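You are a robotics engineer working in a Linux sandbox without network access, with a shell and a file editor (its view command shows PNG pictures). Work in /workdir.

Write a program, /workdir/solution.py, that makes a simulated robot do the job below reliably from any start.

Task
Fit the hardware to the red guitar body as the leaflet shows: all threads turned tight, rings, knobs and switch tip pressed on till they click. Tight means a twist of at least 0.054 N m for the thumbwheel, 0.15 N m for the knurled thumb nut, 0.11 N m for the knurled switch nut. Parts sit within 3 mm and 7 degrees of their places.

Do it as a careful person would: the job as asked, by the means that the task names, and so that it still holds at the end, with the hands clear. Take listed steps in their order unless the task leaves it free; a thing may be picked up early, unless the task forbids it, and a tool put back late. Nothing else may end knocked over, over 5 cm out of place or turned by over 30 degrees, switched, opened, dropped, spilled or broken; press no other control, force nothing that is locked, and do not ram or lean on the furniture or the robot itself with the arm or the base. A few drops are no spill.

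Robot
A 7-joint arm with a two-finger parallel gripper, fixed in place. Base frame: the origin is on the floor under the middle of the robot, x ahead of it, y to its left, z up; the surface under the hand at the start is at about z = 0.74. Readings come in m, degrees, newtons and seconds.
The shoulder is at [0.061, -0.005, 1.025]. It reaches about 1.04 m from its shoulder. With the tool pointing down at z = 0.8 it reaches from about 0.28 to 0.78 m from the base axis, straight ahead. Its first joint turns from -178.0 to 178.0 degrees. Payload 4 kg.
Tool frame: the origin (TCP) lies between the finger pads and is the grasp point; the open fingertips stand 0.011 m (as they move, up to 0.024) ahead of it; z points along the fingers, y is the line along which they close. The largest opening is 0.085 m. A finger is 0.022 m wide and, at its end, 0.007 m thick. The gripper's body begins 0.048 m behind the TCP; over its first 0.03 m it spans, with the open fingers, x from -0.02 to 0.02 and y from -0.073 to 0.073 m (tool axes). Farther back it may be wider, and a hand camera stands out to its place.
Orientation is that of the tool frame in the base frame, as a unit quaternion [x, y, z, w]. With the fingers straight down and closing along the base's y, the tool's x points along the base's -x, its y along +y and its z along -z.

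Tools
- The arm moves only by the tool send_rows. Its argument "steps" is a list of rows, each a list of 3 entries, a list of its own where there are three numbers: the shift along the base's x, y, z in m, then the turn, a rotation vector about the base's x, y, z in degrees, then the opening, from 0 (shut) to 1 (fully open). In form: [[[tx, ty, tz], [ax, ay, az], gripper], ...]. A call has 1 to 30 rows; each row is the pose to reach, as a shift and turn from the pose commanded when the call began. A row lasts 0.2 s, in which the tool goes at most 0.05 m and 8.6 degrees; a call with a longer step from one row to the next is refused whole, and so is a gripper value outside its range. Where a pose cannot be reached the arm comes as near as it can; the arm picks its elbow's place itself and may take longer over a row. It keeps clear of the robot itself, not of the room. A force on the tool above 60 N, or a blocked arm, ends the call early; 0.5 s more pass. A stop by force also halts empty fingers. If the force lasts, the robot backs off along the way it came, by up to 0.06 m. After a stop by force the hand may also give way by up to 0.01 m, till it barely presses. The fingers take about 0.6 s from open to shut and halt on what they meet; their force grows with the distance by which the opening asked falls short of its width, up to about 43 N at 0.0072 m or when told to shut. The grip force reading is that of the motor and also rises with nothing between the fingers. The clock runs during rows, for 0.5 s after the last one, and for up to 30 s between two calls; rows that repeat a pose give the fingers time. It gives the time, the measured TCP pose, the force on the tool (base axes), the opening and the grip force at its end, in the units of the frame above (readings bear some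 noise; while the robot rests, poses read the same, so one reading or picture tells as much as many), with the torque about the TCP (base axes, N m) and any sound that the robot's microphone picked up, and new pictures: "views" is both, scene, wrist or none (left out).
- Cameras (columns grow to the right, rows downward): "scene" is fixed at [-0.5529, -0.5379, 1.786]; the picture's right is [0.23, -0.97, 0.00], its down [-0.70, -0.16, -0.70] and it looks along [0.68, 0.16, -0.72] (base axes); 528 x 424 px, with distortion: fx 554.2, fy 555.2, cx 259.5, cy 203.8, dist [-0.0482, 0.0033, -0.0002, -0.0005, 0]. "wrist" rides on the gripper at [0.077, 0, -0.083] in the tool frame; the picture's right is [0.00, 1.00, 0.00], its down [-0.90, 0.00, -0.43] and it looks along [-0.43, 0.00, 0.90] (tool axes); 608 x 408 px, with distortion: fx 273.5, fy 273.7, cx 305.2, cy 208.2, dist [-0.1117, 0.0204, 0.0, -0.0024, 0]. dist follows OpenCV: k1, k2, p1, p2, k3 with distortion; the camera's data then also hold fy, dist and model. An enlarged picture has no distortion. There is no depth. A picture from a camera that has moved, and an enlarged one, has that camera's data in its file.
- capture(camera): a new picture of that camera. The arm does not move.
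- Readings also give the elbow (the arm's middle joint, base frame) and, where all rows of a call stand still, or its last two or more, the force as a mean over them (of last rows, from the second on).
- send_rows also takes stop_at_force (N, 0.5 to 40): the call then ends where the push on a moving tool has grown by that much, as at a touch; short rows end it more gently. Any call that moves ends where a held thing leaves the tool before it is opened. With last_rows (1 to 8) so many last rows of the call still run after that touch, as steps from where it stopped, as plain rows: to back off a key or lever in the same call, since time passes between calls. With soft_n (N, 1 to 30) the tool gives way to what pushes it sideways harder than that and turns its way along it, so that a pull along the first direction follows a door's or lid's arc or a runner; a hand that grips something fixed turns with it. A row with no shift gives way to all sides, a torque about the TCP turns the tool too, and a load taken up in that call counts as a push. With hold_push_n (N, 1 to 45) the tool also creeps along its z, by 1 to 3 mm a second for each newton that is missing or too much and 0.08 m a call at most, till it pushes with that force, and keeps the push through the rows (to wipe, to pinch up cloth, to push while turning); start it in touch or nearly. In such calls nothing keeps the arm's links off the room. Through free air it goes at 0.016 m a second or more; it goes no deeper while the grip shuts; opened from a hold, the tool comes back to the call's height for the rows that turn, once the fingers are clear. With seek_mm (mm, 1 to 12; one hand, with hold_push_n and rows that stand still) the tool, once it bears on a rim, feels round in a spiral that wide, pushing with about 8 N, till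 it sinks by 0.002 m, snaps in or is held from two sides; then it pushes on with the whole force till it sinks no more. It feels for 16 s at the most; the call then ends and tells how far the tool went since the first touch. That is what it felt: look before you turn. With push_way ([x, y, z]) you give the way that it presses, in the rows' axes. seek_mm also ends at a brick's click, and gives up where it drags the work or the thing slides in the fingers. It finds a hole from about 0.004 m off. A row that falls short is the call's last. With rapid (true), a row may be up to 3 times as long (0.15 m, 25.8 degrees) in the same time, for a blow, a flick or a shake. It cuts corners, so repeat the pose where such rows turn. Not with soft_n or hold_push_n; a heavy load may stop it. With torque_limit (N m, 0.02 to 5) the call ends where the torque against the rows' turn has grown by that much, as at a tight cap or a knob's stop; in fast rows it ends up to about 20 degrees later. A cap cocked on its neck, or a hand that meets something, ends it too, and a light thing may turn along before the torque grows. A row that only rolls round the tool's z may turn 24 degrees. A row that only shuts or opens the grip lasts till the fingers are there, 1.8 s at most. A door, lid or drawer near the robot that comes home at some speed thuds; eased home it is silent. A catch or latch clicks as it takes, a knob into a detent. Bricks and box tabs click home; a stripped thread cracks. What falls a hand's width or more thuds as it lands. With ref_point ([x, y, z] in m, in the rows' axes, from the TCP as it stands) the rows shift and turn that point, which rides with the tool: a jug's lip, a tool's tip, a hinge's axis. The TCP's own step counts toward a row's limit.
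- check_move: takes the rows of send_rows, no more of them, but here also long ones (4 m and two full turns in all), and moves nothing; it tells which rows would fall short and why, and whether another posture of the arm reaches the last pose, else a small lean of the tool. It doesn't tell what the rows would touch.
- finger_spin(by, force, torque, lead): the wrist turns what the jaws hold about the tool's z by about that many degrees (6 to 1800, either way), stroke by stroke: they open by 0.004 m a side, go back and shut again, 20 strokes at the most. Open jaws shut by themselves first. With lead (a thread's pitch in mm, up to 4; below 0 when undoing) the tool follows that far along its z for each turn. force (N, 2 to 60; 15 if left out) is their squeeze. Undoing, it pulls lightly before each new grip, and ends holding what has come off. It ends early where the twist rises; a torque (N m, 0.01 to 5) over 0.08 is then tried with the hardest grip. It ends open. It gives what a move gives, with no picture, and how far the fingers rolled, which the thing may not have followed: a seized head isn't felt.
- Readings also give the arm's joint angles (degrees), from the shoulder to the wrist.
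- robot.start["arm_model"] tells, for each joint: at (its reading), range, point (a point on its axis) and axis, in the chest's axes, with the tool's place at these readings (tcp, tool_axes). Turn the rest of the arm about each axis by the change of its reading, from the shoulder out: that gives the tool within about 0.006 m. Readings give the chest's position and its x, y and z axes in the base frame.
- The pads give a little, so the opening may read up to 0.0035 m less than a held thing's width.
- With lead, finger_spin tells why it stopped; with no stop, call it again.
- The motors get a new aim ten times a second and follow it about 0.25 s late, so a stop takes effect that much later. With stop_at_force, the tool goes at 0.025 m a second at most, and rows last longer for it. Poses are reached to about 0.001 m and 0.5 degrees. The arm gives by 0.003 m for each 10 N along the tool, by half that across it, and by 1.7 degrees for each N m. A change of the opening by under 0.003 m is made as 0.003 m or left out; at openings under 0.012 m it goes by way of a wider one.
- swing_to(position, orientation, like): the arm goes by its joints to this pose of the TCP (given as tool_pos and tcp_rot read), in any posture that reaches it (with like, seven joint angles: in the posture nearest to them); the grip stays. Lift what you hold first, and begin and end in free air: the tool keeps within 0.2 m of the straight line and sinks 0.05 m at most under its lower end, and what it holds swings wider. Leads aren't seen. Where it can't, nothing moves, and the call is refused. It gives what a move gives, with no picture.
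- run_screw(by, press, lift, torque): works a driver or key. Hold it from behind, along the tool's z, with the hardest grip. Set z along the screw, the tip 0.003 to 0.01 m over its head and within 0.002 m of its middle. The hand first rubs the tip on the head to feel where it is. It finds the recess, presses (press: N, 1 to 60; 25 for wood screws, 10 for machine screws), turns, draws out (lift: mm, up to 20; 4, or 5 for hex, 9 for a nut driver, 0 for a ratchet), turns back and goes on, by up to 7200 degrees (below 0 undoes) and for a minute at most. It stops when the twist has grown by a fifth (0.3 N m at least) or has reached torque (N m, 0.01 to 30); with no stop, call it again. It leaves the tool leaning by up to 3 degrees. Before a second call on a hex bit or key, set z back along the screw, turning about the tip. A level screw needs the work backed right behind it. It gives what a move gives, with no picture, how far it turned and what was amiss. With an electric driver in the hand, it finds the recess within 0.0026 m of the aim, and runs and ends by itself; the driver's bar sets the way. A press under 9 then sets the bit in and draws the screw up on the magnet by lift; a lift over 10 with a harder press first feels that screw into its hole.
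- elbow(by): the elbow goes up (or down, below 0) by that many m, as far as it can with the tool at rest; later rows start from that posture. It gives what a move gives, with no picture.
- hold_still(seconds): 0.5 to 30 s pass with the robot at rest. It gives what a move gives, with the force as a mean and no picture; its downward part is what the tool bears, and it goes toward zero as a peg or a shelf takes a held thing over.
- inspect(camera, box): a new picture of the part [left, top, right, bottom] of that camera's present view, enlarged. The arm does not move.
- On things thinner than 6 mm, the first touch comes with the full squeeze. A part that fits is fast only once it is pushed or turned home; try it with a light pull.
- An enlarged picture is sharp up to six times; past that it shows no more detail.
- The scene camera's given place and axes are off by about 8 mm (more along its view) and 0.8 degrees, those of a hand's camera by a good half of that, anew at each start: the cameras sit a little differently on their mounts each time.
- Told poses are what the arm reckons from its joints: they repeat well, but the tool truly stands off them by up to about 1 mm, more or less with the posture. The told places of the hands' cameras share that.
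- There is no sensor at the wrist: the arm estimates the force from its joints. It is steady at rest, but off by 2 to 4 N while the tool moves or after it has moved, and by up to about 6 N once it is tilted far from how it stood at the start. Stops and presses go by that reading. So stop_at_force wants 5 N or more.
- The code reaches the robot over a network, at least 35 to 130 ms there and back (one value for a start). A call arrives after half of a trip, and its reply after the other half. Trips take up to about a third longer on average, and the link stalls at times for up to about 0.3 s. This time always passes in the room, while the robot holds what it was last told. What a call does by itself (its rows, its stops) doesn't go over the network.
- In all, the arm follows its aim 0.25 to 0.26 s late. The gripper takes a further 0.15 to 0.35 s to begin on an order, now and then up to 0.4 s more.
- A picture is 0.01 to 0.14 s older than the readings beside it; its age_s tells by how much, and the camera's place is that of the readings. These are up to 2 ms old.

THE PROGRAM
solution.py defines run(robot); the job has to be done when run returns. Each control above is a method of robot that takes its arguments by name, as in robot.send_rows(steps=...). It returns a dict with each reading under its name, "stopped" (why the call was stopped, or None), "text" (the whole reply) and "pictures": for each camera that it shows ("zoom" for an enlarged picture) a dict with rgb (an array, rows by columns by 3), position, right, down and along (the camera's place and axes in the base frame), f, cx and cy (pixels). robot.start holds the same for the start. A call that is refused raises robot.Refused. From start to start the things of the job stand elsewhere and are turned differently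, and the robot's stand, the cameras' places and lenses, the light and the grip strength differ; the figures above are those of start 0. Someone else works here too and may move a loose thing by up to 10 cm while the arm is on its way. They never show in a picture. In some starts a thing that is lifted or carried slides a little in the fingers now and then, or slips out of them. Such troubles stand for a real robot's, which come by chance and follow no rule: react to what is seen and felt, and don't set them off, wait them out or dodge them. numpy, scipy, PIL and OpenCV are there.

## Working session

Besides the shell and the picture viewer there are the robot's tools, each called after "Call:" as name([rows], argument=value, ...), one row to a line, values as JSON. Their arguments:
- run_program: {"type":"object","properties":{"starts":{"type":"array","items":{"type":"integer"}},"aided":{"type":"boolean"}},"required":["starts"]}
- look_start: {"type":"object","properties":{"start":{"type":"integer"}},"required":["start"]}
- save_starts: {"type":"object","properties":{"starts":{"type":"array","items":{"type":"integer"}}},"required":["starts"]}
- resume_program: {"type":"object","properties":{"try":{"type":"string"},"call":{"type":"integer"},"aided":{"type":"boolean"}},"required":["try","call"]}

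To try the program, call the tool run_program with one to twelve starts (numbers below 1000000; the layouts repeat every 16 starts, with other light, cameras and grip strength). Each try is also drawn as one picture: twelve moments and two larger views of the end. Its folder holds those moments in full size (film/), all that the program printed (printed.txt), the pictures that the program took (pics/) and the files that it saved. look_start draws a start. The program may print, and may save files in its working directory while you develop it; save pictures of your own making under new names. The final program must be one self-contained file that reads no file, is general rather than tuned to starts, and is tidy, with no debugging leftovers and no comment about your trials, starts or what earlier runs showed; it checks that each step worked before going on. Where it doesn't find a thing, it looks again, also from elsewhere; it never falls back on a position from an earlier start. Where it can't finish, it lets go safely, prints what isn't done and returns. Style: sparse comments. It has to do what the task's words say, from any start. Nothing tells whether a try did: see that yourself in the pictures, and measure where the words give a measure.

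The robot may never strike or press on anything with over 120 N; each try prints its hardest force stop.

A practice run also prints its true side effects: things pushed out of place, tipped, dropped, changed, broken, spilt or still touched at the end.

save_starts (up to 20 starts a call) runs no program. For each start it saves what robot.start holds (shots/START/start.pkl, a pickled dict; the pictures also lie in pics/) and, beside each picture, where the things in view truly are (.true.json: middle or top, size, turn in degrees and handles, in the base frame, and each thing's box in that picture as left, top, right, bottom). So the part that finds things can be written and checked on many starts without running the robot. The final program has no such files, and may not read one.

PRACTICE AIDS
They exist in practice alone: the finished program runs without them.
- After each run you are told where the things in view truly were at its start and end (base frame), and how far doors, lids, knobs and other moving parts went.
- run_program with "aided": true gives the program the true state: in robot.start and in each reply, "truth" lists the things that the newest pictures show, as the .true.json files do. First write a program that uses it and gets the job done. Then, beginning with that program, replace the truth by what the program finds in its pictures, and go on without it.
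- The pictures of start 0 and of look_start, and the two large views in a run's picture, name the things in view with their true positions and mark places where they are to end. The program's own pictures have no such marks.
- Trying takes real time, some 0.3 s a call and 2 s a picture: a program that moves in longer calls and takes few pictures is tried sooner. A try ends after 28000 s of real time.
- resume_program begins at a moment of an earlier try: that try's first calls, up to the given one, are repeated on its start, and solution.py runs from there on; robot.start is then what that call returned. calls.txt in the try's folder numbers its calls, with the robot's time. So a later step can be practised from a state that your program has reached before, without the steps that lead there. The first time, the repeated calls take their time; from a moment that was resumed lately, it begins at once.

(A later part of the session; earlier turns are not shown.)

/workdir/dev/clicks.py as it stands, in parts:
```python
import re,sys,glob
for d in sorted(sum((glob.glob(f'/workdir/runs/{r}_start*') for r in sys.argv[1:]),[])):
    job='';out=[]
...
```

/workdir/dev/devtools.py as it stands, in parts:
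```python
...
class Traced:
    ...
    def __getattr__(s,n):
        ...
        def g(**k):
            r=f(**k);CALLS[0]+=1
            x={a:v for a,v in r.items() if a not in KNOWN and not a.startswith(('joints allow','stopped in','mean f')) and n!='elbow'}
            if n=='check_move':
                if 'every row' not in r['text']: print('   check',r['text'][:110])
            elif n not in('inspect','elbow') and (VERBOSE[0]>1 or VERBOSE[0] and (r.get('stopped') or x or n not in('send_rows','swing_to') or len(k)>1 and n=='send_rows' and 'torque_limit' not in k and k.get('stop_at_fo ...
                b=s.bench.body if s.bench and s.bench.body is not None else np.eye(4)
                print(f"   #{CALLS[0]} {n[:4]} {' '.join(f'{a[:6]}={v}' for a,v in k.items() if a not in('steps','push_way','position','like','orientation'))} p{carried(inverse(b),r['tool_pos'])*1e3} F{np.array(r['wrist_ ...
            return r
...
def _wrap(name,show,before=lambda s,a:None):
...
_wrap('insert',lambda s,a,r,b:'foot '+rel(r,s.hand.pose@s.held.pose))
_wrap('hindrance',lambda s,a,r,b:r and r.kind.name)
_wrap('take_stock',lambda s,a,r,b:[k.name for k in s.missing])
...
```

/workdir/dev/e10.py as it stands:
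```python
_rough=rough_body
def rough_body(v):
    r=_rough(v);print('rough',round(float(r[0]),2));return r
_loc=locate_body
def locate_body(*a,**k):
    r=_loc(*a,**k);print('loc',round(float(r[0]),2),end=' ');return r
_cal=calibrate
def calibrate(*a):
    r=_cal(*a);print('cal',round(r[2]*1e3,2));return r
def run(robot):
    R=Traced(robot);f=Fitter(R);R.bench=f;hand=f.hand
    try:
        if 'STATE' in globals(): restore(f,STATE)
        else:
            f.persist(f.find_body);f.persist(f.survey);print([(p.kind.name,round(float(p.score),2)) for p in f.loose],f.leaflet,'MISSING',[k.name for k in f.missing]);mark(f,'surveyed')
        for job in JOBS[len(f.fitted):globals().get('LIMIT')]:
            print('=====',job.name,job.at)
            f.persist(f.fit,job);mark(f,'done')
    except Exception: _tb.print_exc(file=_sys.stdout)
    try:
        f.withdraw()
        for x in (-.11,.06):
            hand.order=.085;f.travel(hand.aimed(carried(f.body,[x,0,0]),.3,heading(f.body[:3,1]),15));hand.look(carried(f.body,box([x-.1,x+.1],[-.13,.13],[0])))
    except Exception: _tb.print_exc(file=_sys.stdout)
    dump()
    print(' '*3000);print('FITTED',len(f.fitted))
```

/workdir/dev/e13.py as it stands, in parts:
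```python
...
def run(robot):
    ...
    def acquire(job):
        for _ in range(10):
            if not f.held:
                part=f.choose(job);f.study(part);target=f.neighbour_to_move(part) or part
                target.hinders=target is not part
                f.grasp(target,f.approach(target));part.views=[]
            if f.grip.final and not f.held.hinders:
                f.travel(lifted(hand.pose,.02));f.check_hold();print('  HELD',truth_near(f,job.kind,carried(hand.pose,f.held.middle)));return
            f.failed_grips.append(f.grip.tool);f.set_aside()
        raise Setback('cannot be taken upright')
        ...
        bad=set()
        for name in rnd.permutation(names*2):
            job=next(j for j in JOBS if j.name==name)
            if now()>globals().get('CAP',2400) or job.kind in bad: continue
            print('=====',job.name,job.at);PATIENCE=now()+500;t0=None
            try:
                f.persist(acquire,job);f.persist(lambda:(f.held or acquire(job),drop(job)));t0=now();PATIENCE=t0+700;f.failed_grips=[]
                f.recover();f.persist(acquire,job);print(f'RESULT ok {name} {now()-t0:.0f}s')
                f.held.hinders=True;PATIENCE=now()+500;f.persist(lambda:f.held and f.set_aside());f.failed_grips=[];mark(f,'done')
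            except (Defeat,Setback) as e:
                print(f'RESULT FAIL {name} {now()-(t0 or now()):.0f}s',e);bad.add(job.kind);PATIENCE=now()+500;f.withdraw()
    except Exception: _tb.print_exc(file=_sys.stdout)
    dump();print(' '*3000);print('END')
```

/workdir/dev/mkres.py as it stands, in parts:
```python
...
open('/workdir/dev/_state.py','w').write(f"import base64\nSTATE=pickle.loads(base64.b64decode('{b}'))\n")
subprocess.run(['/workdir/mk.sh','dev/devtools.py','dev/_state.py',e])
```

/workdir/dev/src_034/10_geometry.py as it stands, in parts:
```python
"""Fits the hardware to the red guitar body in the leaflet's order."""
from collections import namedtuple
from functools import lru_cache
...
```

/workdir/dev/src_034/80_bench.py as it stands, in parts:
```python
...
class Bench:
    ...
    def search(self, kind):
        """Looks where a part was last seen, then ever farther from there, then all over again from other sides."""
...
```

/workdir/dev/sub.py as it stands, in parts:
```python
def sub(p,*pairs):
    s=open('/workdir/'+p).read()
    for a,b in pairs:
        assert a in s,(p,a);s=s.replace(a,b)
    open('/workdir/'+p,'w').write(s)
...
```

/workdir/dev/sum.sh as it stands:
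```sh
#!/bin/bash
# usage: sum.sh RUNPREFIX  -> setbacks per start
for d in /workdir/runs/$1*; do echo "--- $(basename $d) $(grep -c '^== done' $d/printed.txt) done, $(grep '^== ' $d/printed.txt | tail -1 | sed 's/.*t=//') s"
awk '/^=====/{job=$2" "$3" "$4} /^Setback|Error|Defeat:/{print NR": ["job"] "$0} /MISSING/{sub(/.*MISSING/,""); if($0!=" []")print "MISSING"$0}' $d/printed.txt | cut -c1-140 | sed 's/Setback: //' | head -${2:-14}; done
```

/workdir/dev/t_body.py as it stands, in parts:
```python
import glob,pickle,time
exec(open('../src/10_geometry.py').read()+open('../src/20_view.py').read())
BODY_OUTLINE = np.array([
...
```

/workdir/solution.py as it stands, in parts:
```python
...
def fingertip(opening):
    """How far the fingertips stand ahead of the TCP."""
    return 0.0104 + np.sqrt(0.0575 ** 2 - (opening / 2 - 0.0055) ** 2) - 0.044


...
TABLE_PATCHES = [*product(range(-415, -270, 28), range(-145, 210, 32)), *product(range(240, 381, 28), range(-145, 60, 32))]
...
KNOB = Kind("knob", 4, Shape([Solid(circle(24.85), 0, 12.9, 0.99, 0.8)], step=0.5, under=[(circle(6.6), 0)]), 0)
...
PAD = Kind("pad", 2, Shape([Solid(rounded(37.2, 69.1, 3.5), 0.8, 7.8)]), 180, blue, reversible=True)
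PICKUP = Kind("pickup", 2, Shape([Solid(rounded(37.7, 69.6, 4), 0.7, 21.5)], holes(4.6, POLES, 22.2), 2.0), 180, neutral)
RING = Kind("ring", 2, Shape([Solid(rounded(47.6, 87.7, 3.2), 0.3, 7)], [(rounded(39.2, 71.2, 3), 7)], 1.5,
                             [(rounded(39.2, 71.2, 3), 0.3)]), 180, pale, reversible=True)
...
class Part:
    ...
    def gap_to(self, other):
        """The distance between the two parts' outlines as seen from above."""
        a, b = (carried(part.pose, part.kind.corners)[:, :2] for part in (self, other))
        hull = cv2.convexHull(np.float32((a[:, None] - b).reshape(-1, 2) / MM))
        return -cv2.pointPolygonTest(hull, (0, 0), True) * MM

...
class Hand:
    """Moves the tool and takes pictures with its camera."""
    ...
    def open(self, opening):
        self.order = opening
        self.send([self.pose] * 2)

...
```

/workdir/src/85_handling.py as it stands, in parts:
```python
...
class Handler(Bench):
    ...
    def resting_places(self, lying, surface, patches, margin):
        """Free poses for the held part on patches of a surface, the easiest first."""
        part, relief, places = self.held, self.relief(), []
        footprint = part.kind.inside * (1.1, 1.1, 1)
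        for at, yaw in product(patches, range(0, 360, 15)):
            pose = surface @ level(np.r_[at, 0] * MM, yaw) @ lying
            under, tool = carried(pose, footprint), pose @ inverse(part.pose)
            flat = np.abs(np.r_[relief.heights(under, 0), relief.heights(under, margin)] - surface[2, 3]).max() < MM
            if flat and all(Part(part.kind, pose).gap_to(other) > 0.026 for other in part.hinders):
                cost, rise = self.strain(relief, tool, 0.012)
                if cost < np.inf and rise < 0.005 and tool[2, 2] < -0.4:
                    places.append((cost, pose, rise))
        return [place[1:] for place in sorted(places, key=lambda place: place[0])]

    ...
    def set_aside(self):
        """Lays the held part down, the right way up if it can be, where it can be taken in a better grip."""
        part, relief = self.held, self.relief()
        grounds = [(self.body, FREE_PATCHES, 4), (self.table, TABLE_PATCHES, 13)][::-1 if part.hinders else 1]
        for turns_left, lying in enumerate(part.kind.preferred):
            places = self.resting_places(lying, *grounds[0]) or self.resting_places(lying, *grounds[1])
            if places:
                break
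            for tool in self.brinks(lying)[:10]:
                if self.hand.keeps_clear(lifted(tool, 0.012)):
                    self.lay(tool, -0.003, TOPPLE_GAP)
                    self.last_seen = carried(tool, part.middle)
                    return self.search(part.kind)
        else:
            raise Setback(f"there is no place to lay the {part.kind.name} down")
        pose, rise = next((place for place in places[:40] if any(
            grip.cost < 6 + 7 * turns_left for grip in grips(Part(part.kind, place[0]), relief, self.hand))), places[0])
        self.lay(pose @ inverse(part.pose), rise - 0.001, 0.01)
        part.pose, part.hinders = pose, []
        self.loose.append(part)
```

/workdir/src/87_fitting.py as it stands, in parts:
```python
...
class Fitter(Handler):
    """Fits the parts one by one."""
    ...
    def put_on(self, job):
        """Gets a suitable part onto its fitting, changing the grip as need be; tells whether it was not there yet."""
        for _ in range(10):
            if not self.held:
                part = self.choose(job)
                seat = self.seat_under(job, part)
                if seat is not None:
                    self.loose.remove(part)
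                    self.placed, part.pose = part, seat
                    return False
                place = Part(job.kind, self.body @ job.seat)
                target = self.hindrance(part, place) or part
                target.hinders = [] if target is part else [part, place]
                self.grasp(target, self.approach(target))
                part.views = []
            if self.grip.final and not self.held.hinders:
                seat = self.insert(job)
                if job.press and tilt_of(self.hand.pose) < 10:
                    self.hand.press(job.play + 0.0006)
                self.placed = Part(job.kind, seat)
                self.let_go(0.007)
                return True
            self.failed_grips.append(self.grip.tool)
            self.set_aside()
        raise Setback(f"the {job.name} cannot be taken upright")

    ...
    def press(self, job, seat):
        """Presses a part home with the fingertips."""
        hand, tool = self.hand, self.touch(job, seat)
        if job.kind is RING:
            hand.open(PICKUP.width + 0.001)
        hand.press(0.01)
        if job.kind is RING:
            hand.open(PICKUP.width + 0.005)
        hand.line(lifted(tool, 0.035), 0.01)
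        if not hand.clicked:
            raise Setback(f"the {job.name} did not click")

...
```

```bash
cd /workdir && python3 - <<'E'
exec(open('dev/sub.py').read())
sub('src/10_geometry.py',('from collections import','import re\nfrom collections import'))
sub('src/87_fitting.py',('[] if target is part else [part, place]','[] if target is part else [(part, 0.045), (place, 0.026)]'))
sub('src/85_handling.py',
('gap_to(other) > 0.026 for other in part.hinders','gap_to(other) > gap for other, gap in part.hinders'),
('''[::-1 if part.hinders else 1]
''','''[::-1 if part.hinders else 1]
        grounds.append((self.table, TABLE_PATCHES, 4))
'''),
('''            places = self.resting_places(lying, *grounds[0]) or self.resting_places(lying, *grounds[1])
''','''            places = next(filter(None, (self.resting_places(lying, *ground) for ground in grounds)), None)
'''))
sub('dev/devtools.py',
("_wrap('hindrance',","_press=Hand.press\ndef _p(s,travel):\n    v=VERBOSE[0];VERBOSE[0]=2;print(f' [{CALLS[0]}] press travel {travel*1e3:.1f}');_press(s,travel);VERBOSE[0]=v\nHand.press=_p\n_wrap('hindrance',"),
("            if n=='check_move':","            if r.get('heard') and n in('inspect','check_move') or r.get('heard') not in(None,'snap','pop'): print('   SOUND',n,r.get('heard'),r['text'][:300])\n            if n=='check_move':"))
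E
sed -i 's/target.hinders=target is not part/target.hinders=[] if target is part else [(part,.045)]/; s/f.held.hinders=True/f.held.hinders=[(f.held,-1)]/' dev/e13.py
cat > dev/e16.py <<'E'
JOBS=[j for j in JOBS if j.kind in(PAD,PICKUP,RING,KNOB)][:-1]
_p2=Hand.press;MODE=[0]
def _pp(s,travel):
    if travel<.005 and MODE[0]: return
    _p2(s,travel)
Hand.press=_pp
_fit=Fitter.fit
def _f(s,job):
    MODE[0]=job.at in((45,0),(-83,-113));_fit(s,job)
Fitter.fit=_f
PATIENCE=1300
E
./mk.sh dev/devtools.py dev/e16.py dev/e10.py; python3 -c "
exec(open('solution.py').read()); print(PICKUP.width, RING.height, [j.name for j in JOBS], fingertip(.043), fingertip(.039), fingertip(.048))"
```

```text
0.037700000000000004 0.007 ['pad', 'pad', 'black pickup', 'silver pickup', 'ring', 'ring', 'black knob', 'black knob', 'gold knob'] 0.021629068433208262 0.02216961538328914 0.020842630355264805
```

```bash
cd /workdir && sed -i 's/hand.open(PICKUP.width + 0.001)/hand.open(PICKUP.width + 0.0015)/' src/87_fitting.py && ./mk.sh dev/devtools.py dev/e16.py dev/e10.py
```

```text
(no output)
```

Call:
run_program(starts=[35,38,39,41,45,47,28,21], aided=true)

```text
start 35: the program ran to its end; ended at 429 s after 262 calls; force stops 0; side effects: none; picture: runs/035_start35/film.png
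truly, at the start (base frame, m): pickup pad middle [0.038, -0.496, 0.744], turned -142.0 degrees; silver pickup middle [0.002, -0.571, 0.751], turned -138.0 degrees; pickup pad middle [0.432, -0.126, 0.744], turned -120.0 degrees; black pickup middle [0.502, -0.199, 0.751], turned -116.0 degrees; guitar bridge middle [0.531, -0.009, 0.747], turned 55.0 degrees; tailpiece middle [0.695, -0.263, 0.747], turned -163.0 degrees; switch washer middle [0.104, -0.658, 0.749], turned -135.0 degrees; pickguard middle [0.208, -0.692, 0.749], turned -130.0 degrees; pickup ring middle [0.145, -0.577, 0.743], turned -141.0 degrees; pickup ring middle [0.699, -0.393, 0.743], turned 37.0 degrees; thumbwheel middle [0.537, -0.141, 0.751], turned -135.0 degrees; knurled thumb nut middle [0.628, -0.213, 0.745], turned -71.0 degrees; thumbwheel middle [0.572, -0.105, 0.751], turned -135.0 degrees; knurled thumb nut middle [0.507, -0.093, 0.745], turned -141.0 degrees; gold knob middle [0.262, -0.805, 0.747], turned -119.0 degrees; gold knob middle [0.644, -0.153, 0.747], turned -148.0 degrees
truly, at the end (base frame, m): silver pickup middle [0.289, -0.452, 0.785], turned -135.0 degrees; black pickup middle [0.352, -0.389, 0.785], turned -135.0 degrees; guitar bridge middle [0.531, -0.009, 0.747], turned 55.0 degrees; tailpiece middle [0.695, -0.263, 0.747], turned -163.0 degrees; switch washer middle [0.104, -0.658, 0.749], turned -135.0 degrees; pickguard middle [0.208, -0.692, 0.749], turned -130.0 degrees; pickup ring middle [0.352, -0.389, 0.79], turned -135.0 degrees; pickup ring middle [0.288, -0.453, 0.79], turned 45.0 degrees; thumbwheel middle [0.537, -0.141, 0.751], turned -135.0 degrees; knurled thumb nut middle [0.628, -0.213, 0.745], turned -71.0 degrees; thumbwheel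 middle [0.572, -0.105, 0.751], turned -135.0 degrees; knurled thumb nut middle [0.507, -0.093, 0.745], turned -141.0 degrees; gold knob middle [0.262, -0.805, 0.747], turned -119.0 degrees; gold knob middle [0.299, -0.282, 0.795], turned 177.0 degrees; black knob middle [0.386, -0.236, 0.795], turned -95.0 degrees; black knob middle [0.335, -0.246, 0.795], turned -136.0 degrees
                                                                                                                                                                                                                                                                                                                                                                                                                                                                                                                                                                                                                                                                                                                                                                                                                                                                                                                                                                                                                                                                                                                                                                                                                                                                                                                                                                                                                                                                                                                                                                                                                                                                                                                                                                                                                                                                                                                                                                                                                                                                                                  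                                                                                                                                                                                                                                                                                                                                                                                                                                                                                        
FITTED 9

start 38: the program ran to its end; ended at 473 s after 283 calls; force stops 0; side effects: none; picture: runs/035_start38/film.png
truly, at the start (base frame, m): pickup pad middle [0.657, 0.362, 0.744], turned 32.0 degrees; silver pickup middle [0.42, 0.09, 0.751], turned -30.0 degrees; pickup pad middle [0.073, 0.79, 0.744], turned -44.0 degrees; black pickup middle [-0.071, 0.615, 0.751], turned -144.0 degrees; guitar bridge middle [0.182, 0.788, 0.747], turned 9.0 degrees; tailpiece middle [0.283, 0.84, 0.747], turned -178.0 degrees; switch washer middle [0.552, 0.21, 0.749], turned -45.0 degrees; pickguard middle [0.602, 0.322, 0.749], turned -45.0 degrees; pickup ring middle [0.48, 0.236, 0.743], turned -56.0 degrees; pickup ring middle [-0.007, 0.689, 0.744], turned 1.0 degrees; thumbwheel middle [0.035, 0.643, 0.751], turned -45.0 degrees; knurled thumb nut middle [0.004, 0.464, 0.745], turned 118.0 degrees; thumbwheel middle [0.008, 0.691, 0.748], turned -54.0 degrees; knurled thumb nut middle [0.17, 0.665, 0.745], turned -130.0 degrees; gold knob middle [0.584, 0.264, 0.748], turned -58.0 degrees; gold knob middle [0.027, 0.58, 0.747], turned -10.0 degrees
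truly, at the end (base frame, m): silver pickup middle [0.347, 0.395, 0.785], turned -45.0 degrees; pickup pad middle [0.347, 0.394, 0.77], turned -45.0 degrees; black pickup middle [0.283, 0.458, 0.785], turned 135.0 degrees; guitar bridge middle [0.182, 0.788, 0.747], turned 9.0 degrees; tailpiece middle [0.283, 0.84, 0.747], turned -178.0 degrees; switch washer middle [0.552, 0.21, 0.749], turned -45.0 degrees; pickguard middle [0.602, 0.322, 0.749], turned -45.0 degrees; pickup ring middle [0.283, 0.458, 0.79], turned -45.0 degrees; pickup ring middle [0.346, 0.395, 0.79], turned -45.0 degrees; thumbwheel middle [0.035, 0.643, 0.751], turned -45.0 degrees; knurled thumb nut middle [0.004, 0.464, 0.745], turned 118.0 degrees; thumbwheel middle [0.007, 0.69, 0.744], turned -57.0 degrees; knurled thumb nut middle [0.17, 0.665, 0.745], turned -130.0 degrees; gold knob middle [0.584, 0.264, 0.748], turned -58.0 degrees; gold knob middle [0.176, 0.405, 0.795], turned -33.0 degrees; black knob middle [0.13, 0.492, 0.795], turned 49.0 degrees
                                                                                                                                                                                                                                                                                                                                                                                                                                                                                                                                                                                                                                                                                                                                                                                                                                                                                                                                                                                                                                                                                                                                                                                                                                                                                                                                                                                                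                                                                                                                                                                                                                                                                                                                                                                                                                                                                                                                                                                                                                                                                                                                                                                                                                                                                                                                                                                                                                                                                                                                                                                                          
FITTED 9

start 39: the program ran to its end; ended at 470 s after 294 calls; force stops 0; side effects: none; picture: runs/035_start39/film.png
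truly, at the start (base frame, m): pickup pad middle [0.058, -0.561, 0.744], turned -130.0 degrees; silver pickup middle [0.05, -0.663, 0.751], turned -144.0 degrees; pickup pad middle [0.544, -0.095, 0.744], turned -110.0 degrees; black pickup middle [0.477, -0.157, 0.751], turned 66.0 degrees; guitar bridge middle [0.657, -0.344, 0.747], turned -102.0 degrees; tailpiece middle [0.714, -0.463, 0.747], turned -68.0 degrees; switch washer middle [0.104, -0.729, 0.749], turned -135.0 degrees; pickguard middle [0.216, -0.779, 0.749], turned -135.0 degrees; pickup ring middle [0.181, -0.688, 0.743], turned -137.0 degrees; pickup ring middle [0.513, -0.277, 0.743], turned -135.0 degrees; thumbwheel middle [0.549, -0.221, 0.744], turned -133.0 degrees; knurled thumb nut middle [0.399, -0.193, 0.745], turned -64.0 degrees; thumbwheel middle [0.572, -0.176, 0.751], turned -135.0 degrees; knurled thumb nut middle [0.481, -0.297, 0.745], turned -146.0 degrees; gold knob middle [0.341, -0.847, 0.747], turned -13.0 degrees; gold knob middle [0.765, -0.304, 0.747], turned 9.0 degrees
truly, at the end (base frame, m): silver pickup middle [0.289, -0.524, 0.785], turned -135.0 degrees; black pickup middle [0.353, -0.46, 0.785], turned 45.0 degrees; guitar bridge middle [0.657, -0.344, 0.747], turned -102.0 degrees; tailpiece middle [0.714, -0.463, 0.747], turned -68.0 degrees; switch washer middle [0.104, -0.729, 0.749], turned -135.0 degrees; pickguard middle [0.216, -0.779, 0.749], turned -135.0 degrees; pickup ring middle [0.352, -0.46, 0.79], turned -135.0 degrees; pickup ring middle [0.289, -0.523, 0.79], turned -135.0 degrees; thumbwheel middle [0.549, -0.221, 0.744], turned -133.0 degrees; knurled thumb nut middle [0.399, -0.193, 0.745], turned -64.0 degrees; thumbwheel middle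 [0.572, -0.176, 0.751], turned -135.0 degrees; knurled thumb nut middle [0.481, -0.297, 0.745], turned -146.0 degrees; gold knob middle [0.341, -0.847, 0.747], turned -13.0 degrees; gold knob middle [0.299, -0.353, 0.795], turned -20.0 degrees; black knob middle [0.335, -0.317, 0.795], turned -69.0 degrees; black knob middle [0.386, -0.307, 0.795], turned -148.0 degrees
                                                                                                                                                                                                                                                                                                                                                                                                                                                                                                                                                                                                                                                                                                                                                                                                                                                                                                                                                                                                                                                                                                                                                                                                                                                                                                                                                                                                                                                                                                                                                                                                                                                                                                                                                                                                                                                                                                                                                                                                                                                                                                          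                                                                                                                                                                                                                                                                                                                                                                                                                                                                                
FITTED 9

start 41: the program ran to its end; ended at 481 s after 284 calls; force stops 0; side effects: none; picture: runs/035_start41/film.png
truly, at the start (base frame, m): pickup pad middle [0.08, -0.46, 0.744], turned -138.0 degrees; silver pickup middle [0.005, -0.504, 0.751], turned 101.0 degrees; pickup pad middle [0.448, -0.064, 0.744], turned -134.0 degrees; black pickup middle [0.529, -0.042, 0.751], turned -55.0 degrees; guitar bridge middle [0.723, -0.249, 0.747], turned -46.0 degrees; tailpiece middle [0.759, -0.349, 0.747], turned -122.0 degrees; switch washer middle [0.139, -0.623, 0.749], turned -135.0 degrees; pickguard middle [0.259, -0.675, 0.749], turned -141.0 degrees; pickup ring middle [0.169, -0.567, 0.743], turned 41.0 degrees; pickup ring middle [0.558, -0.17, 0.743], turned 72.0 degrees; thumbwheel middle [0.586, -0.117, 0.744], turned -127.0 degrees; knurled thumb nut middle [0.58, 0.015, 0.745], turned -99.0 degrees; thumbwheel middle [0.607, -0.07, 0.751], turned -135.0 degrees; knurled thumb nut middle [0.438, -0.116, 0.745], turned -48.0 degrees; gold knob middle [0.025, -0.591, 0.747], turned 152.0 degrees; gold knob middle [0.629, -0.241, 0.747], turned 114.0 degrees
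truly, at the end (base frame, m): silver pickup middle [0.324, -0.418, 0.785], turned -135.0 degrees; black pickup middle [0.388, -0.354, 0.785], turned -135.0 degrees; guitar bridge middle [0.723, -0.249, 0.747], turned -46.0 degrees; tailpiece middle [0.759, -0.349, 0.747], turned -122.0 degrees; switch washer middle [0.139, -0.623, 0.749], turned -135.0 degrees; pickguard middle [0.259, -0.675, 0.749], turned -141.0 degrees; pickup ring middle [0.324, -0.417, 0.79], turned 45.0 degrees; pickup ring middle [0.388, -0.354, 0.79], turned 45.0 degrees; thumbwheel middle [0.586, -0.117, 0.744], turned -127.0 degrees; knurled thumb nut middle [0.58, 0.015, 0.745], turned -99.0 degrees; thumbwheel middle [0.607, -0.07, 0.751], turned -135.0 degrees; knurled thumb nut middle [0.438, -0.116, 0.745], turned -48.0 degrees; gold knob middle [0.335, -0.247, 0.795], turned -160.0 degrees; gold knob middle [0.629, -0.241, 0.747], turned 114.0 degrees; black knob middle [0.371, -0.211, 0.795], turned 179.0 degrees; black knob middle [0.422, -0.201, 0.795], turned -85.0 degrees
                                                                                                                                                                                                                                                                                                                                                                                                                                                                                                                                                                                                                                                                                                                                                                                                                                                                                                                                                                                                                                                                                                                                                                                                                                                                                                                                                                      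                                                                                                                                                                                                                                                                                                                                                                                                                                                                                                                                                                                                                                                                                                                                                                                                                                                                                                                                                                                                                                                                                                                                                                                                                    
FITTED 9

start 45: the program ran to its end; ended at 514 s after 310 calls; force stops 0; side effects: none; picture: runs/035_start45/film.png
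truly, at the start (base frame, m): pickup pad middle [0.123, -0.481, 0.744], turned -154.0 degrees; silver pickup middle [0.071, -0.559, 0.751], turned -19.0 degrees; pickup pad middle [0.509, -0.1, 0.744], turned -132.0 degrees; black pickup middle [0.636, 0.003, 0.751], turned -154.0 degrees; guitar bridge middle [0.628, -0.16, 0.747], turned 57.0 degrees; tailpiece middle [0.704, -0.249, 0.747], turned -160.0 degrees; switch washer middle [0.205, -0.646, 0.746], turned -143.0 degrees; pickguard middle [0.314, -0.657, 0.749], turned -130.0 degrees; pickup ring middle [0.19, -0.53, 0.743], turned -41.0 degrees; pickup ring middle [0.762, -0.148, 0.743], turned 111.0 degrees; thumbwheel middle [0.643, -0.105, 0.751], turned -135.0 degrees; knurled thumb nut middle [0.572, -0.039, 0.745], turned -26.0 degrees; thumbwheel middle [0.678, -0.07, 0.751], turned -135.0 degrees; knurled thumb nut middle [0.611, -0.074, 0.745], turned 121.0 degrees; gold knob middle [0.482, -0.771, 0.747], turned 72.0 degrees; gold knob middle [0.839, -0.171, 0.747], turned 102.0 degrees
truly, at the end (base frame, m): silver pickup middle [0.395, -0.417, 0.785], turned 45.0 degrees; pickup pad middle [0.394, -0.418, 0.77], turned 45.0 degrees; black pickup middle [0.459, -0.354, 0.785], turned -135.0 degrees; guitar bridge middle [0.628, -0.16, 0.747], turned 57.0 degrees; tailpiece middle [0.704, -0.249, 0.747], turned -160.0 degrees; switch washer middle [0.205, -0.646, 0.746], turned -143.0 degrees; pickguard middle [0.314, -0.657, 0.749], turned -130.0 degrees; pickup ring middle [0.395, -0.417, 0.79], turned 45.0 degrees; pickup ring middle [0.458, -0.354, 0.79], turned 45.0 degrees; thumbwheel middle [0.643, -0.105, 0.751], turned -135.0 degrees; knurled thumb nut middle [0.572, -0.039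, 0.745], turned -26.0 degrees; thumbwheel middle [0.678, -0.07, 0.751], turned -135.0 degrees; knurled thumb nut middle [0.611, -0.074, 0.745], turned 121.0 degrees; gold knob middle [0.405, -0.247, 0.795], turned -45.0 degrees; gold knob middle [0.839, -0.171, 0.747], turned 102.0 degrees; black knob middle [0.492, -0.201, 0.795], turned -5.0 degrees
                                                                                                                                                                                                                                                                                                                                                                                                                                                                                                                                                                                                                                                                                                                                                                                                                                                                                                                                                                                                                                                                                                                                                                                                                                                                                                                                                                                                                                                                                                                                                                                                                                                                                                                                                                                                                                                                                                                                                                                                                                                                                                                             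                                                                                                                                                                                                                                                                                                                                                                                                                                                             
FITTED 9

start 47: the program ran to its end; ended at 439 s after 263 calls; force stops 0; side effects: none; picture: runs/035_start47/film.png
truly, at the start (base frame, m): pickup pad middle [-0.015, -0.597, 0.744], turned -159.0 degrees; silver pickup middle [-0.071, -0.688, 0.751], turned -143.0 degrees; pickup pad middle [0.332, -0.188, 0.744], turned -135.0 degrees; black pickup middle [0.457, -0.076, 0.751], turned 47.0 degrees; guitar bridge middle [0.545, -0.328, 0.747], turned -143.0 degrees; tailpiece middle [0.617, -0.442, 0.747], turned -56.0 degrees; switch washer middle [0.033, -0.729, 0.749], turned -135.0 degrees; pickguard middle [0.145, -0.779, 0.749], turned -135.0 degrees; pickup ring middle [0.096, -0.707, 0.743], turned -133.0 degrees; pickup ring middle [0.435, -0.268, 0.743], turned -130.0 degrees; thumbwheel middle [0.466, -0.211, 0.751], turned -135.0 degrees; knurled thumb nut middle [0.41, -0.148, 0.745], turned 60.0 degrees; thumbwheel middle [0.516, -0.188, 0.744], turned -139.0 degrees; knurled thumb nut middle [0.537, -0.137, 0.745], turned -90.0 degrees; gold knob middle [-0.138, -0.608, 0.747], turned 79.0 degrees; gold knob middle [0.551, -0.247, 0.747], turned 144.0 degrees
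truly, at the end (base frame, m): silver pickup middle [0.218, -0.524, 0.785], turned -135.0 degrees; black pickup middle [0.281, -0.46, 0.785], turned 45.0 degrees; guitar bridge middle [0.545, -0.328, 0.747], turned -143.0 degrees; tailpiece middle [0.617, -0.442, 0.747], turned -56.0 degrees; switch washer middle [0.033, -0.729, 0.749], turned -135.0 degrees; pickguard middle [0.145, -0.779, 0.749], turned -135.0 degrees; pickup ring middle [0.218, -0.523, 0.79], turned -135.0 degrees; pickup ring middle [0.281, -0.46, 0.79], turned -135.0 degrees; thumbwheel middle [0.466, -0.211, 0.751], turned -135.0 degrees; knurled thumb nut middle [0.41, -0.148, 0.745], turned 60.0 degrees; thumbwheel middle [0.516, -0.188, 0.744], turned -139.0 degrees; knurled thumb nut middle [0.537, -0.137, 0.745], turned -90.0 degrees; gold knob middle [-0.138, -0.608, 0.747], turned 79.0 degrees; gold knob middle [0.228, -0.353, 0.795], turned 102.0 degrees; black knob middle [0.264, -0.317, 0.795], turned 115.0 degrees; black knob middle [0.315, -0.307, 0.795], turned -129.0 degrees
                                                                                                                                                                                                                                                                                                                                                                                                                                                                                                                                                                                                                                                                                                                                                                                                                                                                                                                                                                                                                                                                                                                                                                                                                                                                                                                                                                     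                                                                                                                                                                                                                                                                                                                                                                                                                                                                                                                                                                                                                                                                                                                                                                                                                                                                                                                                                                                                                                                                                                                                                                                                                     
FITTED 9

start 28: the program ran to its end; ended at 510 s after 313 calls; force stops 0; side effects: none; picture: runs/035_start28/film.png
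truly, at the start (base frame, m): pickup pad middle [0.541, -0.42, 0.744], turned 104.0 degrees; silver pickup middle [0.435, -0.452, 0.751], turned -87.0 degrees; pickup pad middle [0.383, 0.123, 0.744], turned -90.0 degrees; black pickup middle [0.359, 0.215, 0.751], turned 9.0 degrees; guitar bridge middle [0.802, 0.189, 0.747], turned 49.0 degrees; tailpiece middle [0.768, 0.116, 0.747], turned -74.0 degrees; switch washer middle [0.549, -0.513, 0.746], turned -85.0 degrees; pickguard middle [0.653, -0.448, 0.749], turned -90.0 degrees; pickup ring middle [0.772, -0.488, 0.743], turned 85.0 degrees; pickup ring middle [0.495, 0.101, 0.743], turned -87.0 degrees; thumbwheel middle [0.479, 0.18, 0.751], turned -90.0 degrees; knurled thumb nut middle [0.41, 0.227, 0.745], turned 88.0 degrees; thumbwheel middle [0.494, 0.229, 0.744], turned -99.0 degrees; knurled thumb nut middle [0.344, 0.15, 0.745], turned -172.0 degrees; gold knob middle [0.355, -0.421, 0.747], turned -125.0 degrees; gold knob middle [0.675, 0.211, 0.747], turned -89.0 degrees
truly, at the end (base frame, m): silver pickup middle [0.524, -0.216, 0.785], turned -90.0 degrees; black pickup middle [0.524, -0.127, 0.785], turned -90.0 degrees; guitar bridge middle [0.802, 0.189, 0.747], turned 49.0 degrees; tailpiece middle [0.768, 0.116, 0.747], turned -74.0 degrees; switch washer middle [0.549, -0.513, 0.746], turned -85.0 degrees; pickguard middle [0.653, -0.448, 0.749], turned -90.0 degrees; pickup ring middle [0.524, -0.126, 0.79], turned -90.0 degrees; pickup ring middle [0.524, -0.216, 0.79], turned 90.0 degrees; thumbwheel middle [0.479, 0.18, 0.751], turned -90.0 degrees; knurled thumb nut middle [0.41, 0.227, 0.745], turned 88.0 degrees; thumbwheel middle [0.494, 0.229, 0.744], turned -99.0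 degrees; knurled thumb nut middle [0.344, 0.15, 0.745], turned -172.0 degrees; gold knob middle [0.411, -0.088, 0.795], turned -80.0 degrees; gold knob middle [0.675, 0.211, 0.747], turned -89.0 degrees; black knob middle [0.411, -0.037, 0.795], turned -4.0 degrees; black knob middle [0.44, 0.006, 0.795], turned 39.0 degrees
                                                                                                                                                                                                                                                                                                                                                                                                                                                                                                                                                                                                                                                                                                                                                                                                                                                                                                                                                                                                                                                                                                                                                                                                                                                                                                                                                                                                                                                                                                                                                                                                                                                                                                                                                                                                                                                                                                                                                                                                                                                                                                                                                        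                                                                                                                                                                                                                                                                                                                                                                                                                                  
FITTED 9

start 21: the program ran to its end; ended at 460 s after 280 calls; force stops 0; side effects: none; picture: runs/035_start21/film.png
truly, at the start (base frame, m): pickup pad middle [0.022, -0.655, 0.744], turned 1.0 degrees; silver pickup middle [0.076, -0.575, 0.751], turned -174.0 degrees; pickup pad middle [0.704, -0.121, 0.744], turned -108.0 degrees; black pickup middle [0.534, -0.015, 0.751], turned 0.0 degrees; guitar bridge middle [0.6, -0.273, 0.747], turned -141.0 degrees; tailpiece middle [0.709, -0.224, 0.747], turned -51.0 degrees; switch washer middle [0.139, -0.623, 0.749], turned -135.0 degrees; pickguard middle [0.251, -0.673, 0.749], turned -135.0 degrees; pickup ring middle [0.182, -0.573, 0.743], turned -135.0 degrees; pickup ring middle [0.529, -0.185, 0.743], turned -136.0 degrees; thumbwheel middle [0.58, -0.121, 0.744], turned -132.0 degrees; knurled thumb nut middle [0.489, -0.083, 0.745], turned 79.0 degrees; thumbwheel middle [0.634, -0.096, 0.745], turned -145.0 degrees; knurled thumb nut middle [0.652, -0.165, 0.745], turned 141.0 degrees; gold knob middle [0.312, -0.761, 0.747], turned 154.0 degrees; gold knob middle [0.756, -0.318, 0.747], turned 102.0 degrees
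truly, at the end (base frame, m): silver pickup middle [0.324, -0.417, 0.785], turned -135.0 degrees; black pickup middle [0.387, -0.354, 0.785], turned 45.0 degrees; guitar bridge middle [0.6, -0.273, 0.747], turned -141.0 degrees; tailpiece middle [0.709, -0.224, 0.747], turned -51.0 degrees; switch washer middle [0.139, -0.623, 0.749], turned -135.0 degrees; pickguard middle [0.251, -0.673, 0.749], turned -135.0 degrees; pickup ring middle [0.388, -0.353, 0.79], turned -135.0 degrees; pickup ring middle [0.324, -0.417, 0.79], turned 45.0 degrees; thumbwheel middle [0.58, -0.121, 0.744], turned -132.0 degrees; knurled thumb nut middle [0.489, -0.083, 0.745], turned 79.0 degrees; thumbwheel middle [0.634, -0.096, 0.745], turned -145.0 degrees; knurled thumb nut middle [0.652, -0.165, 0.745], turned 141.0 degrees; gold knob middle [0.312, -0.761, 0.747], turned 154.0 degrees; gold knob middle [0.335, -0.247, 0.795], turned 87.0 degrees; black knob middle [0.421, -0.201, 0.795], turned 109.0 degrees; black knob middle [0.371, -0.211, 0.795], turned 152.0 degrees
                                                                                                                                                                                                                                                                                                                                                                                                                                                                                                                                                                                                                                                                                                                                                                                                                                                                                                                                                                                                                                                                                                                                                                                                                                                                                                                                                                         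                                                                                                                                                                                                                                                                                                                                                                                                                                                                                                                                                                                                                                                                                                                                                                                                                                                                                                                                                                                                                                                                                                                                                                                                                 
FITTED 9
```

```bash
cd /workdir && dev/sum.sh 035 | cut -c1-200; grep -h SOUND runs/035*/printed.txt | head; grep -c "'pop'" runs/035*/printed.txt; cat > dev/presses.py <<'E'
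import re,sys,glob
for d in sorted(sum((glob.glob(f'/workdir/runs/{r}_start*') for r in sys.argv[1:]),[])):
    job='';cur=None;print(d.split('/')[-1])
    def flush():
        global cur
        if cur and cur[1]: print('   ',job[:12],cur[0],' '.join(cur[1]))
        cur=None
    for l in open(d+'/printed.txt'):
        if 'press travel' in l: flush();cur=[l.split()[-1],[]];z0=None;continue
        m=re.search(r'send .*?p\[(.*?)\] F\[(.*?)\] w(\S+)',l)
        if m and cur is not None:
            p=[float(x) for x in m.group(1).split()];F=[float(x) for x in m.group(2).split()];z0=z0 or p[2]
            cur[1].append(f"{F[2]:.0f}/{(F[0]**2+F[1]**2)**.5:.0f}/{z0-p[2]:.1f}"+('*' if 'snap' in l else '!POP' if 'pop' in l else '')+(f'w{m.group(3)}' if 'snap' in l else ''))
        else: flush()
        if l.startswith('====='): job=' '.join(l.split()[1:])
E
python3 dev/presses.py 035 | cut -c1-210
```

```text
--- 035_start21 9 done, 452 s
--- 035_start28 9 done, 502 s
104: [ring (45, 0)] the arm was held up on its way (stopped in row 5: the held thing left the tool; the commanded pose is now the m
--- 035_start35 9 done, 422 s
--- 035_start38 9 done, 465 s
MISSING ['thumbwheel']
--- 035_start39 9 done, 463 s
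--- 035_start41 9 done, 473 s
MISSING ['bridge']
--- 035_start45 9 done, 506 s
--- 035_start47 9 done, 431 s
runs/035_start21/printed.txt:0
runs/035_start28/printed.txt:0
runs/035_start35/printed.txt:0
runs/035_start38/printed.txt:0
runs/035_start39/printed.txt:0
runs/035_start41/printed.txt:0
runs/035_start45/printed.txt:0
runs/035_start47/printed.txt:0
035_start21
    ring (-45, 0 2.2 13/4/0.0 17/6/0.1 22/6/0.1 26/7/0.1 30/8/1.3*w47.9 13/3/1.3
    ring (45, 0) 10.0 12/3/0.0 17/5/-0.3 21/5/-0.2 25/4/-0.2 30/6/-0.1 34/7/0.0 37/6/0.1 41/6/0.9*w38.9 19/1/0.7
    black knob ( 2.1 14/4/0.0 18/4/0.1 23/5/0.9*w24.8 10/3/0.9
    black knob ( 2.1 15/3/0.0 20/2/0.0 24/3/0.1 29/4/1.1*w24.8 8/1/1.0
    gold knob (- 10.0 12/3/0.0 16/5/0.9*w0.0 6/2/0.7
035_start28
    ring (-45, 0 2.2 14/4/0.0 18/6/0.1 23/5/0.1 26/6/0.1 32/8/0.2 35/7/0.3 39/8/0.4 41/8/2.6*w47.9 18/1/2.6
    ring (45, 0) 10.0 12/2/0.0 16/3/0.1 19/3/0.1 23/3/0.9*w38.4 12/2/0.8
    black knob ( 2.1 13/3/0.0 20/3/0.2 23/4/0.9*w24.8 9/2/0.9
    black knob ( 2.1 14/3/0.0 20/3/1.0*w24.8 5/1/1.0
    gold knob (- 10.0 11/2/0.0 15/2/0.8*w0.0 6/1/0.6
035_start35
    ring (-45, 0 2.2 11/3/0.0 15/4/0.0 20/4/0.1 24/4/0.1 30/6/0.1 33/5/0.2 38/6/0.4 41/6/1.7*w48.0 17/3/1.6
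    ring (45, 0) 10.0 12/5/0.0 16/5/0.1 19/5/0.4 24/5/0.5 28/7/0.5 33/8/0.6 34/6/1.3*w39.0 18/5/1.3
    black knob ( 2.1 12/2/0.0 19/4/0.1 23/4/0.2 28/5/1.2*w25.0 11/3/1.2
    black knob ( 2.1 13/3/0.0 18/4/1.2*w25.0 7/2/1.1
    gold knob (- 10.0 11/1/0.0 14/1/1.0*w0.0 8/1/0.8
035_start38
    ring (-45, 0 2.2 11/2/0.0 17/4/0.0 20/5/0.1 24/7/1.0*w48.0 12/3/1.0
    ring (45, 0) 10.0 13/3/0.0 16/3/0.1 20/4/0.2 24/4/0.4 28/5/0.6 31/6/1.7*w40.0 16/1/1.4
    black knob ( 2.1 12/3/0.0 15/4/0.0 20/6/0.8*w24.8 10/2/0.8
    black knob ( 2.1 12/4/0.0 16/5/0.1 22/5/0.2 25/6/0.2 29/6/1.3*w24.8 13/3/1.3
    gold knob (- 10.0 11/2/0.0 15/2/0.1 22/4/0.3 26/6/1.2*w0.0 10/1/1.1
035_start39
    ring (-45, 0 2.2 11/3/0.0 16/5/0.0 19/6/0.1 22/7/0.1 26/7/0.4 29/7/1.0 31/7/2.4*w48.0 17/2/2.4
    ring (45, 0) 10.0 6/1/0.0 10/3/0.2 14/3/-0.2 18/4/-0.2 21/4/-0.1 25/4/0.0 28/5/0.1 31/5/0.9*w38.4 17/1/0.9
    black knob ( 2.1 13/4/0.0 16/4/0.0 21/7/1.0*w24.8 8/3/1.0
    black knob ( 2.1 13/4/0.0 17/4/0.9*w24.8 9/1/0.9
    gold knob (- 10.0 10/3/0.0 14/4/0.1 19/5/1.1*w0.0 9/2/1.0
035_start41
    ring (-45, 0 2.2 13/4/0.0 18/5/0.1 22/6/0.1 26/7/0.1 31/7/0.2 34/8/0.2 37/10/1.5*w48.1 16/4/1.4
    ring (45, 0) 10.0 10/4/0.0 16/4/0.1 19/5/0.2 24/5/0.3 28/6/0.4 32/7/0.5 35/8/1.5*w40.0 18/3/1.4
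    black knob ( 2.1 14/4/0.0 18/4/0.0 22/5/0.1 27/6/1.1*w24.8 12/2/1.1
    black knob ( 2.1 16/4/0.0 20/5/0.1 24/6/0.1 30/7/1.3*w24.5 11/3/1.3
    gold knob (- 10.0 11/5/0.0 14/6/1.0*w0.0 8/4/0.9
035_start45
    ring (-45, 0 2.2 11/1/0.0 16/1/0.0 20/3/0.0 23/4/0.1 28/5/0.1 31/5/0.2 34/6/1.5*w48.0 17/1/1.4
    ring (45, 0) 10.0 10/4/0.0 14/6/0.2 19/5/0.2 22/7/0.4 27/7/0.6 29/8/1.3*w39.3 15/4/1.2
    black knob ( 2.1 12/3/0.0 16/4/0.1 19/5/1.0*w24.9 10/2/1.0
    black knob ( 2.1 12/2/0.0 18/3/0.1 22/4/0.2 27/4/1.2*w24.9 10/2/1.2
    gold knob (- 10.0 12/3/0.0 17/4/0.2 23/4/0.2 26/5/1.2*w0.0 11/1/1.0
035_start47
    ring (-45, 0 2.2 11/3/0.0 15/3/0.1 20/5/0.1 23/4/0.2 27/6/1.0*w48.0 12/2/0.9
    ring (45, 0) 10.0 12/2/0.0 15/2/0.1 20/3/0.2 23/4/0.2 28/4/0.3 30/4/0.4 34/5/0.7 38/5/0.8 40/4/1.5*w39.6 22/2/1.3
    black knob ( 2.1 14/3/0.0 20/4/1.0*w24.4 8/2/1.0
    black knob ( 2.1 13/1/0.0 21/3/0.1 23/3/1.1*w24.4 9/1/1.1
    gold knob (- 10.0 11/2/0.0 16/3/0.4 21/4/1.2*w0.0 8/1/1.0
```

```bash
cd /workdir && for d in runs/034_start*; do echo -n "$(basename $d) "; awk '/^=====/{job=$2" "$3} /sits/ && job ~ /thumb|nut|washer/{s=$0; sub(/.*sits /,"",s); sub(/rot.*/,"",s); gsub(/[][]/," ",s); n=split(s,a," "); printf "%s:%s ", substr(job,1,1) substr(job,6,3), a[4]} /tighten/{printf "(%s) ", $NF} END{print ""}' $d/printed.txt; done; grep -h "fing by" runs/034_start39/printed.txt runs/034_start47/printed.txt | cut -c1-220
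```

```text
034_start34 (39) twhe:1.2 (27) twhe:1. sh w:1.2 (49) sh n:0.5 (112) t nu:2.3 (100) t nu:1.2 
034_start35 (27) twhe:0.3 (27) twhe:0.5 sh w:0.7 (37) sh n:0.1 (112) t nu:1.3 (78) t nu:1.6 
034_start36 (32) twhe:0.5 (27) twhe:0.6 sh w:0.4 (44) sh n:0.1 (76) t nu:2. (87) t nu:0.3 
034_start37 (27) twhe:0.8 (27) twhe:0.7 sh w:0.3 (44) sh n:0. (78) t nu:0.8 (76) t nu:1.3 
034_start38 (32) twhe:0.2 (25) twhe:0.2 sh w:0.4 (37) sh n:0.5 (83) t nu:0.6 (79) t nu:0.1 
034_start39 (27) twhe:0.7 (27) twhe:1.1 sh w:1.3 (37) sh n:0.6 (71) t nu:0.5 (66) t nu:-0.2 
034_start40 (27) twhe:0.3 (27) twhe:-0.3 sh w:0. (56) sh n:-0.4 (102) t nu:-0.4 (81) t nu:-0.3 
034_start41 (27) twhe:0.6 (26) twhe:0.4 sh w:0.6 (37) sh n:-0.5 (86) t nu:0.4 (70) t nu:0.3 
034_start42 (34) twhe:0.1 (27) twhe:0.5 sh w:0.5 (49) sh n:-0.7 (71) t nu:0.9 (66) t nu:0.4 
034_start43 (27) twhe:0.5 (27) twhe:0.2 sh w:0.6 (37) sh n:-0.5 (73) t nu:-0.5 (78) t nu:-0.5 
034_start45 (27) twhe:0.3 (27) twhe:1.3 sh w:-0.3 (54) sh n:-0.4 (73) t nu:-0.1 (94) t nu:-0.4 
034_start47 (27) twhe:0.1 (38) twhe:-0.1 sh w:-0.2 (37) sh n:-0.1 (91) t nu:-0.3 (91) t nu:0.2 
   #70 fing by=14 torque=0.14 lead=0.05 p[-89.5  37.4  25.1] F[-0.6  0.3 -0.6] w25.6 j=58,-3 the twist at the wrist rose to the torque asked for {'fingers rolled': 1.0, 'strokes': 2}
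   #74 fing by=14 torque=0.14 lead=0.05 p[-89.3  36.8  26. ] F[-0.6 -0.1 -1.1] w26.0 j=57,-3 the twist at the wrist rose to the torque asked for {'fingers rolled': 1.0, 'strokes': 2}
   #130 fing by=14 torque=0.14 lead=0.05 p[-89.5 -36.1  26.2] F[-0.5 -0.2  0.2] w25.6 j=46,10 the twist at the wrist rose to the torque asked for {'fingers rolled': 1.0, 'strokes': 2}
   #134 fing by=14 torque=0.14 lead=0.05 p[-89.6 -36.9  24.5] F[-0.7 -0.7 -0.5] w26.4 j=46,9 the twist at the wrist rose to the torque asked for {'fingers rolled': 2.0, 'strokes': 2}
   #246 fing by=14 torque=0.2 lead=0.05 p[130.3  93.   28. ] F[-0.1  0.7 -0.3] w28.3 j=77,10 the twist at the wrist rose to the torque asked for {'fingers rolled': 1.0, 'strokes': 2}
   #250 fing by=14 torque=0.2 lead=0.05 p[130.1  91.5  28.1] F[-1.2  0.3 -1.3] w28.3 j=76,10 the twist at the wrist rose to the torque asked for {'fingers rolled': 1.0, 'strokes': 2}
   #309 fing by=14 torque=0.25 lead=0.05 p[-133.1   44.    35.5] F[ 0.1  1.  -0.6] w31.6 j=56,5  {'fingers rolled': 14.0, 'strokes': 1}
   #336 fing by=14 torque=0.25 lead=0.05 p[-131.7   43.6   36.9] F[-0.4 -0.5 -1. ] w29.5 j=57,-3 the twist at the wrist rose to the torque asked for {'fingers rolled': 1.0, 'strokes': 2}
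   #340 fing by=14 torque=0.25 lead=0.05 p[-131.6   43.5   36.7] F[ 0.8  1.1 -0.3] w30.4 j=57,-5 the twist at the wrist rose to the torque asked for {'fingers rolled': 1.0, 'strokes': 2}
   #423 fing by=14 torque=0.25 lead=0.05 p[-132.9  -44.7   35.7] F[ 0.1  0.3 -0.6] w30.4 j=46,-14 the twist at the wrist rose to the torque asked for {'fingers rolled': 1.0, 'strokes': 2}
   #427 fing by=14 torque=0.25 lead=0.05 p[-132.9  -43.8   36.4] F[-0.8  0.2 -1. ] w30.4 j=47,-15 the twist at the wrist rose to the torque asked for {'fingers rolled': 1.0, 'strokes': 2}
   #73 fing by=14 torque=0.14 lead=0.05 p[-89.1  37.6  25.3] F[ 0.2 -0.6 -1.2] w25.5 j=52,2 the twist at the wrist rose to the torque asked for {'fingers rolled': 2.0, 'strokes': 2}
   #77 fing by=14 torque=0.14 lead=0.05 p[-89.   37.1  25. ] F[ 0.3 -1.7 -0.2] w25.5 j=51,3 the twist at the wrist rose to the torque asked for {'fingers rolled': 2.0, 'strokes': 2}
   #125 fing by=14 torque=0.14 lead=0.05 p[-91.9 -36.6  25.8] F[-1.  -1.4 -0.6] w27.5 j=43,-0 the twist at the wrist rose to the torque asked for {'fingers rolled': 1.0, 'strokes': 2}
   #129 fing by=14 torque=0.14 lead=0.05 p[-91.5 -37.3  26.3] F[ 1.1 -1.4  0. ] w26.8 j=42,-5  {'fingers rolled': 14.0, 'strokes': 2}
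   #136 fing by=14 torque=0.14 lead=0.05 p[-92.3 -37.4  25.9] F[ 1.2 -0.5  1.1] w25.5 j=41,-2 the twist at the wrist rose to the torque asked for {'fingers rolled': 2.0, 'strokes': 2}
   #140 fing by=14 torque=0.14 lead=0.05 p[-92.1 -37.3  25.1] F[-0.4 -0.8  0.2] w25.5 j=41,-1 the twist at the wrist rose to the torque asked for {'fingers rolled': 1.0, 'strokes': 2}
   #243 fing by=14 torque=0.2 lead=0.05 p[128.9  92.3  27.2] F[-0.3  0.8  0. ] w28.4 j=71,13 the twist at the wrist rose to the torque asked for {'fingers rolled': 1.0, 'strokes': 2}
   #247 fing by=14 torque=0.2 lead=0.05 p[128.8  92.6  27.3] F[-0.3  0.9  0.1] w28.4 j=71,14 the twist at the wrist rose to the torque asked for {'fingers rolled': 2.0, 'strokes': 2}
   #307 fing by=14 torque=0.25 lead=0.05 p[-134.6   44.1   36.3] F[ 0.6 -0.8  0.1] w31.7 j=52,-4  {'fingers rolled': 14.0, 'strokes': 1}
   #316 fing by=14 torque=0.25 lead=0.05 p[-132.8   44.9   36.4] F[ 0.6 -1.4 -0.6] w31.7 j=52,-17  {'fingers rolled': 14.0, 'strokes': 1}
   #323 fing by=14 torque=0.25 lead=0.05 p[-134.2   44.3   36. ] F[ 0.9 -1.5  0. ] w29.3 j=51,3  {'fingers rolled': 14.0, 'strokes': 1}
   #332 fing by=14 torque=0.25 lead=0.05 p[-133.5   44.8   36.3] F[1.3 0.2 0.3] w31.2 j=51,-12  {'fingers rolled': 14.0, 'strokes': 1}
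   #339 fing by=14 torque=0.25 lead=0.05 p[-133.7   44.1   36.5] F[0.4 0.  0.2] w31.7 j=51,6  {'fingers rolled': 14.0, 'strokes': 1}
   #354 fing by=14 torque=0.25 lead=0.05 p[-132.7   43.9   36.1] F[ 1.8 -0.1  0.2] w31.2 j=51,-4 the twist at the wrist rose to the torque asked for {'fingers rolled': 1.0, 'strokes': 2}
   #358 fing by=14 torque=0.25 lead=0.05 p[-132.7   44.    37. ] F[ 0.8  0.8 -0.1] w29.3 j=50,2 the twist at the wrist rose to the torque asked for {'fingers rolled': 0.0, 'strokes': 2}
   #418 fing by=14 torque=0.25 lead=0.05 p[-132.7  -43.1   36.3] F[-0.4  0.7  0.2] w30.4 j=41,-16  {'fingers rolled': 14.0, 'strokes': 1}
   #435 fing by=14 torque=0.25 lead=0.05 p[-134.2  -43.9   36.4] F[0.7 0.5 0.1] w29.3 j=41,-16 the twist at the wrist rose to the torque asked for {'fingers rolled': 2.0, 'strokes': 2}
   #439 fing by=14 torque=0.25 lead=0.05 p[-133.6  -43.3   36.5] F[ 1.5  0.9 -0.7] w31.2 j=41,-14  {'fingers rolled': 14.0, 'strokes': 1}
   #456 fing by=14 torque=0.25 lead=0.05 p[-134.2  -44.1   36.1] F[ 0.7 -0.1  1.2] w29.3 j=41,-13 the twist at the wrist rose to the torque asked for {'fingers rolled': 2.0, 'strokes': 2}
   #460 fing by=14 torque=0.25 lead=0.05 p[-133.5  -43.8   36.7] F[-0.3  0.2 -0.3] w31.7 j=41,-9  {'fingers rolled': 14.0, 'strokes': 2}
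   #467 fing by=14 torque=0.25 lead=0.05 p[-132.9  -43.6   37. ] F[ 2.2  0.5 -1. ] w30.8 j=41,8 the twist at the wrist rose to the torque asked for {'fingers rolled': 1.0, 'strokes': 2}
   #471 fing by=14 torque=0.25 lead=0.05 p[-132.6  -43.6   35.7] F[ 1.   1.5 -1.4] w30.4 j=41,14 the twist at the wrist rose to the torque asked for {'fingers rolled': 1.0, 'strokes': 2}
```

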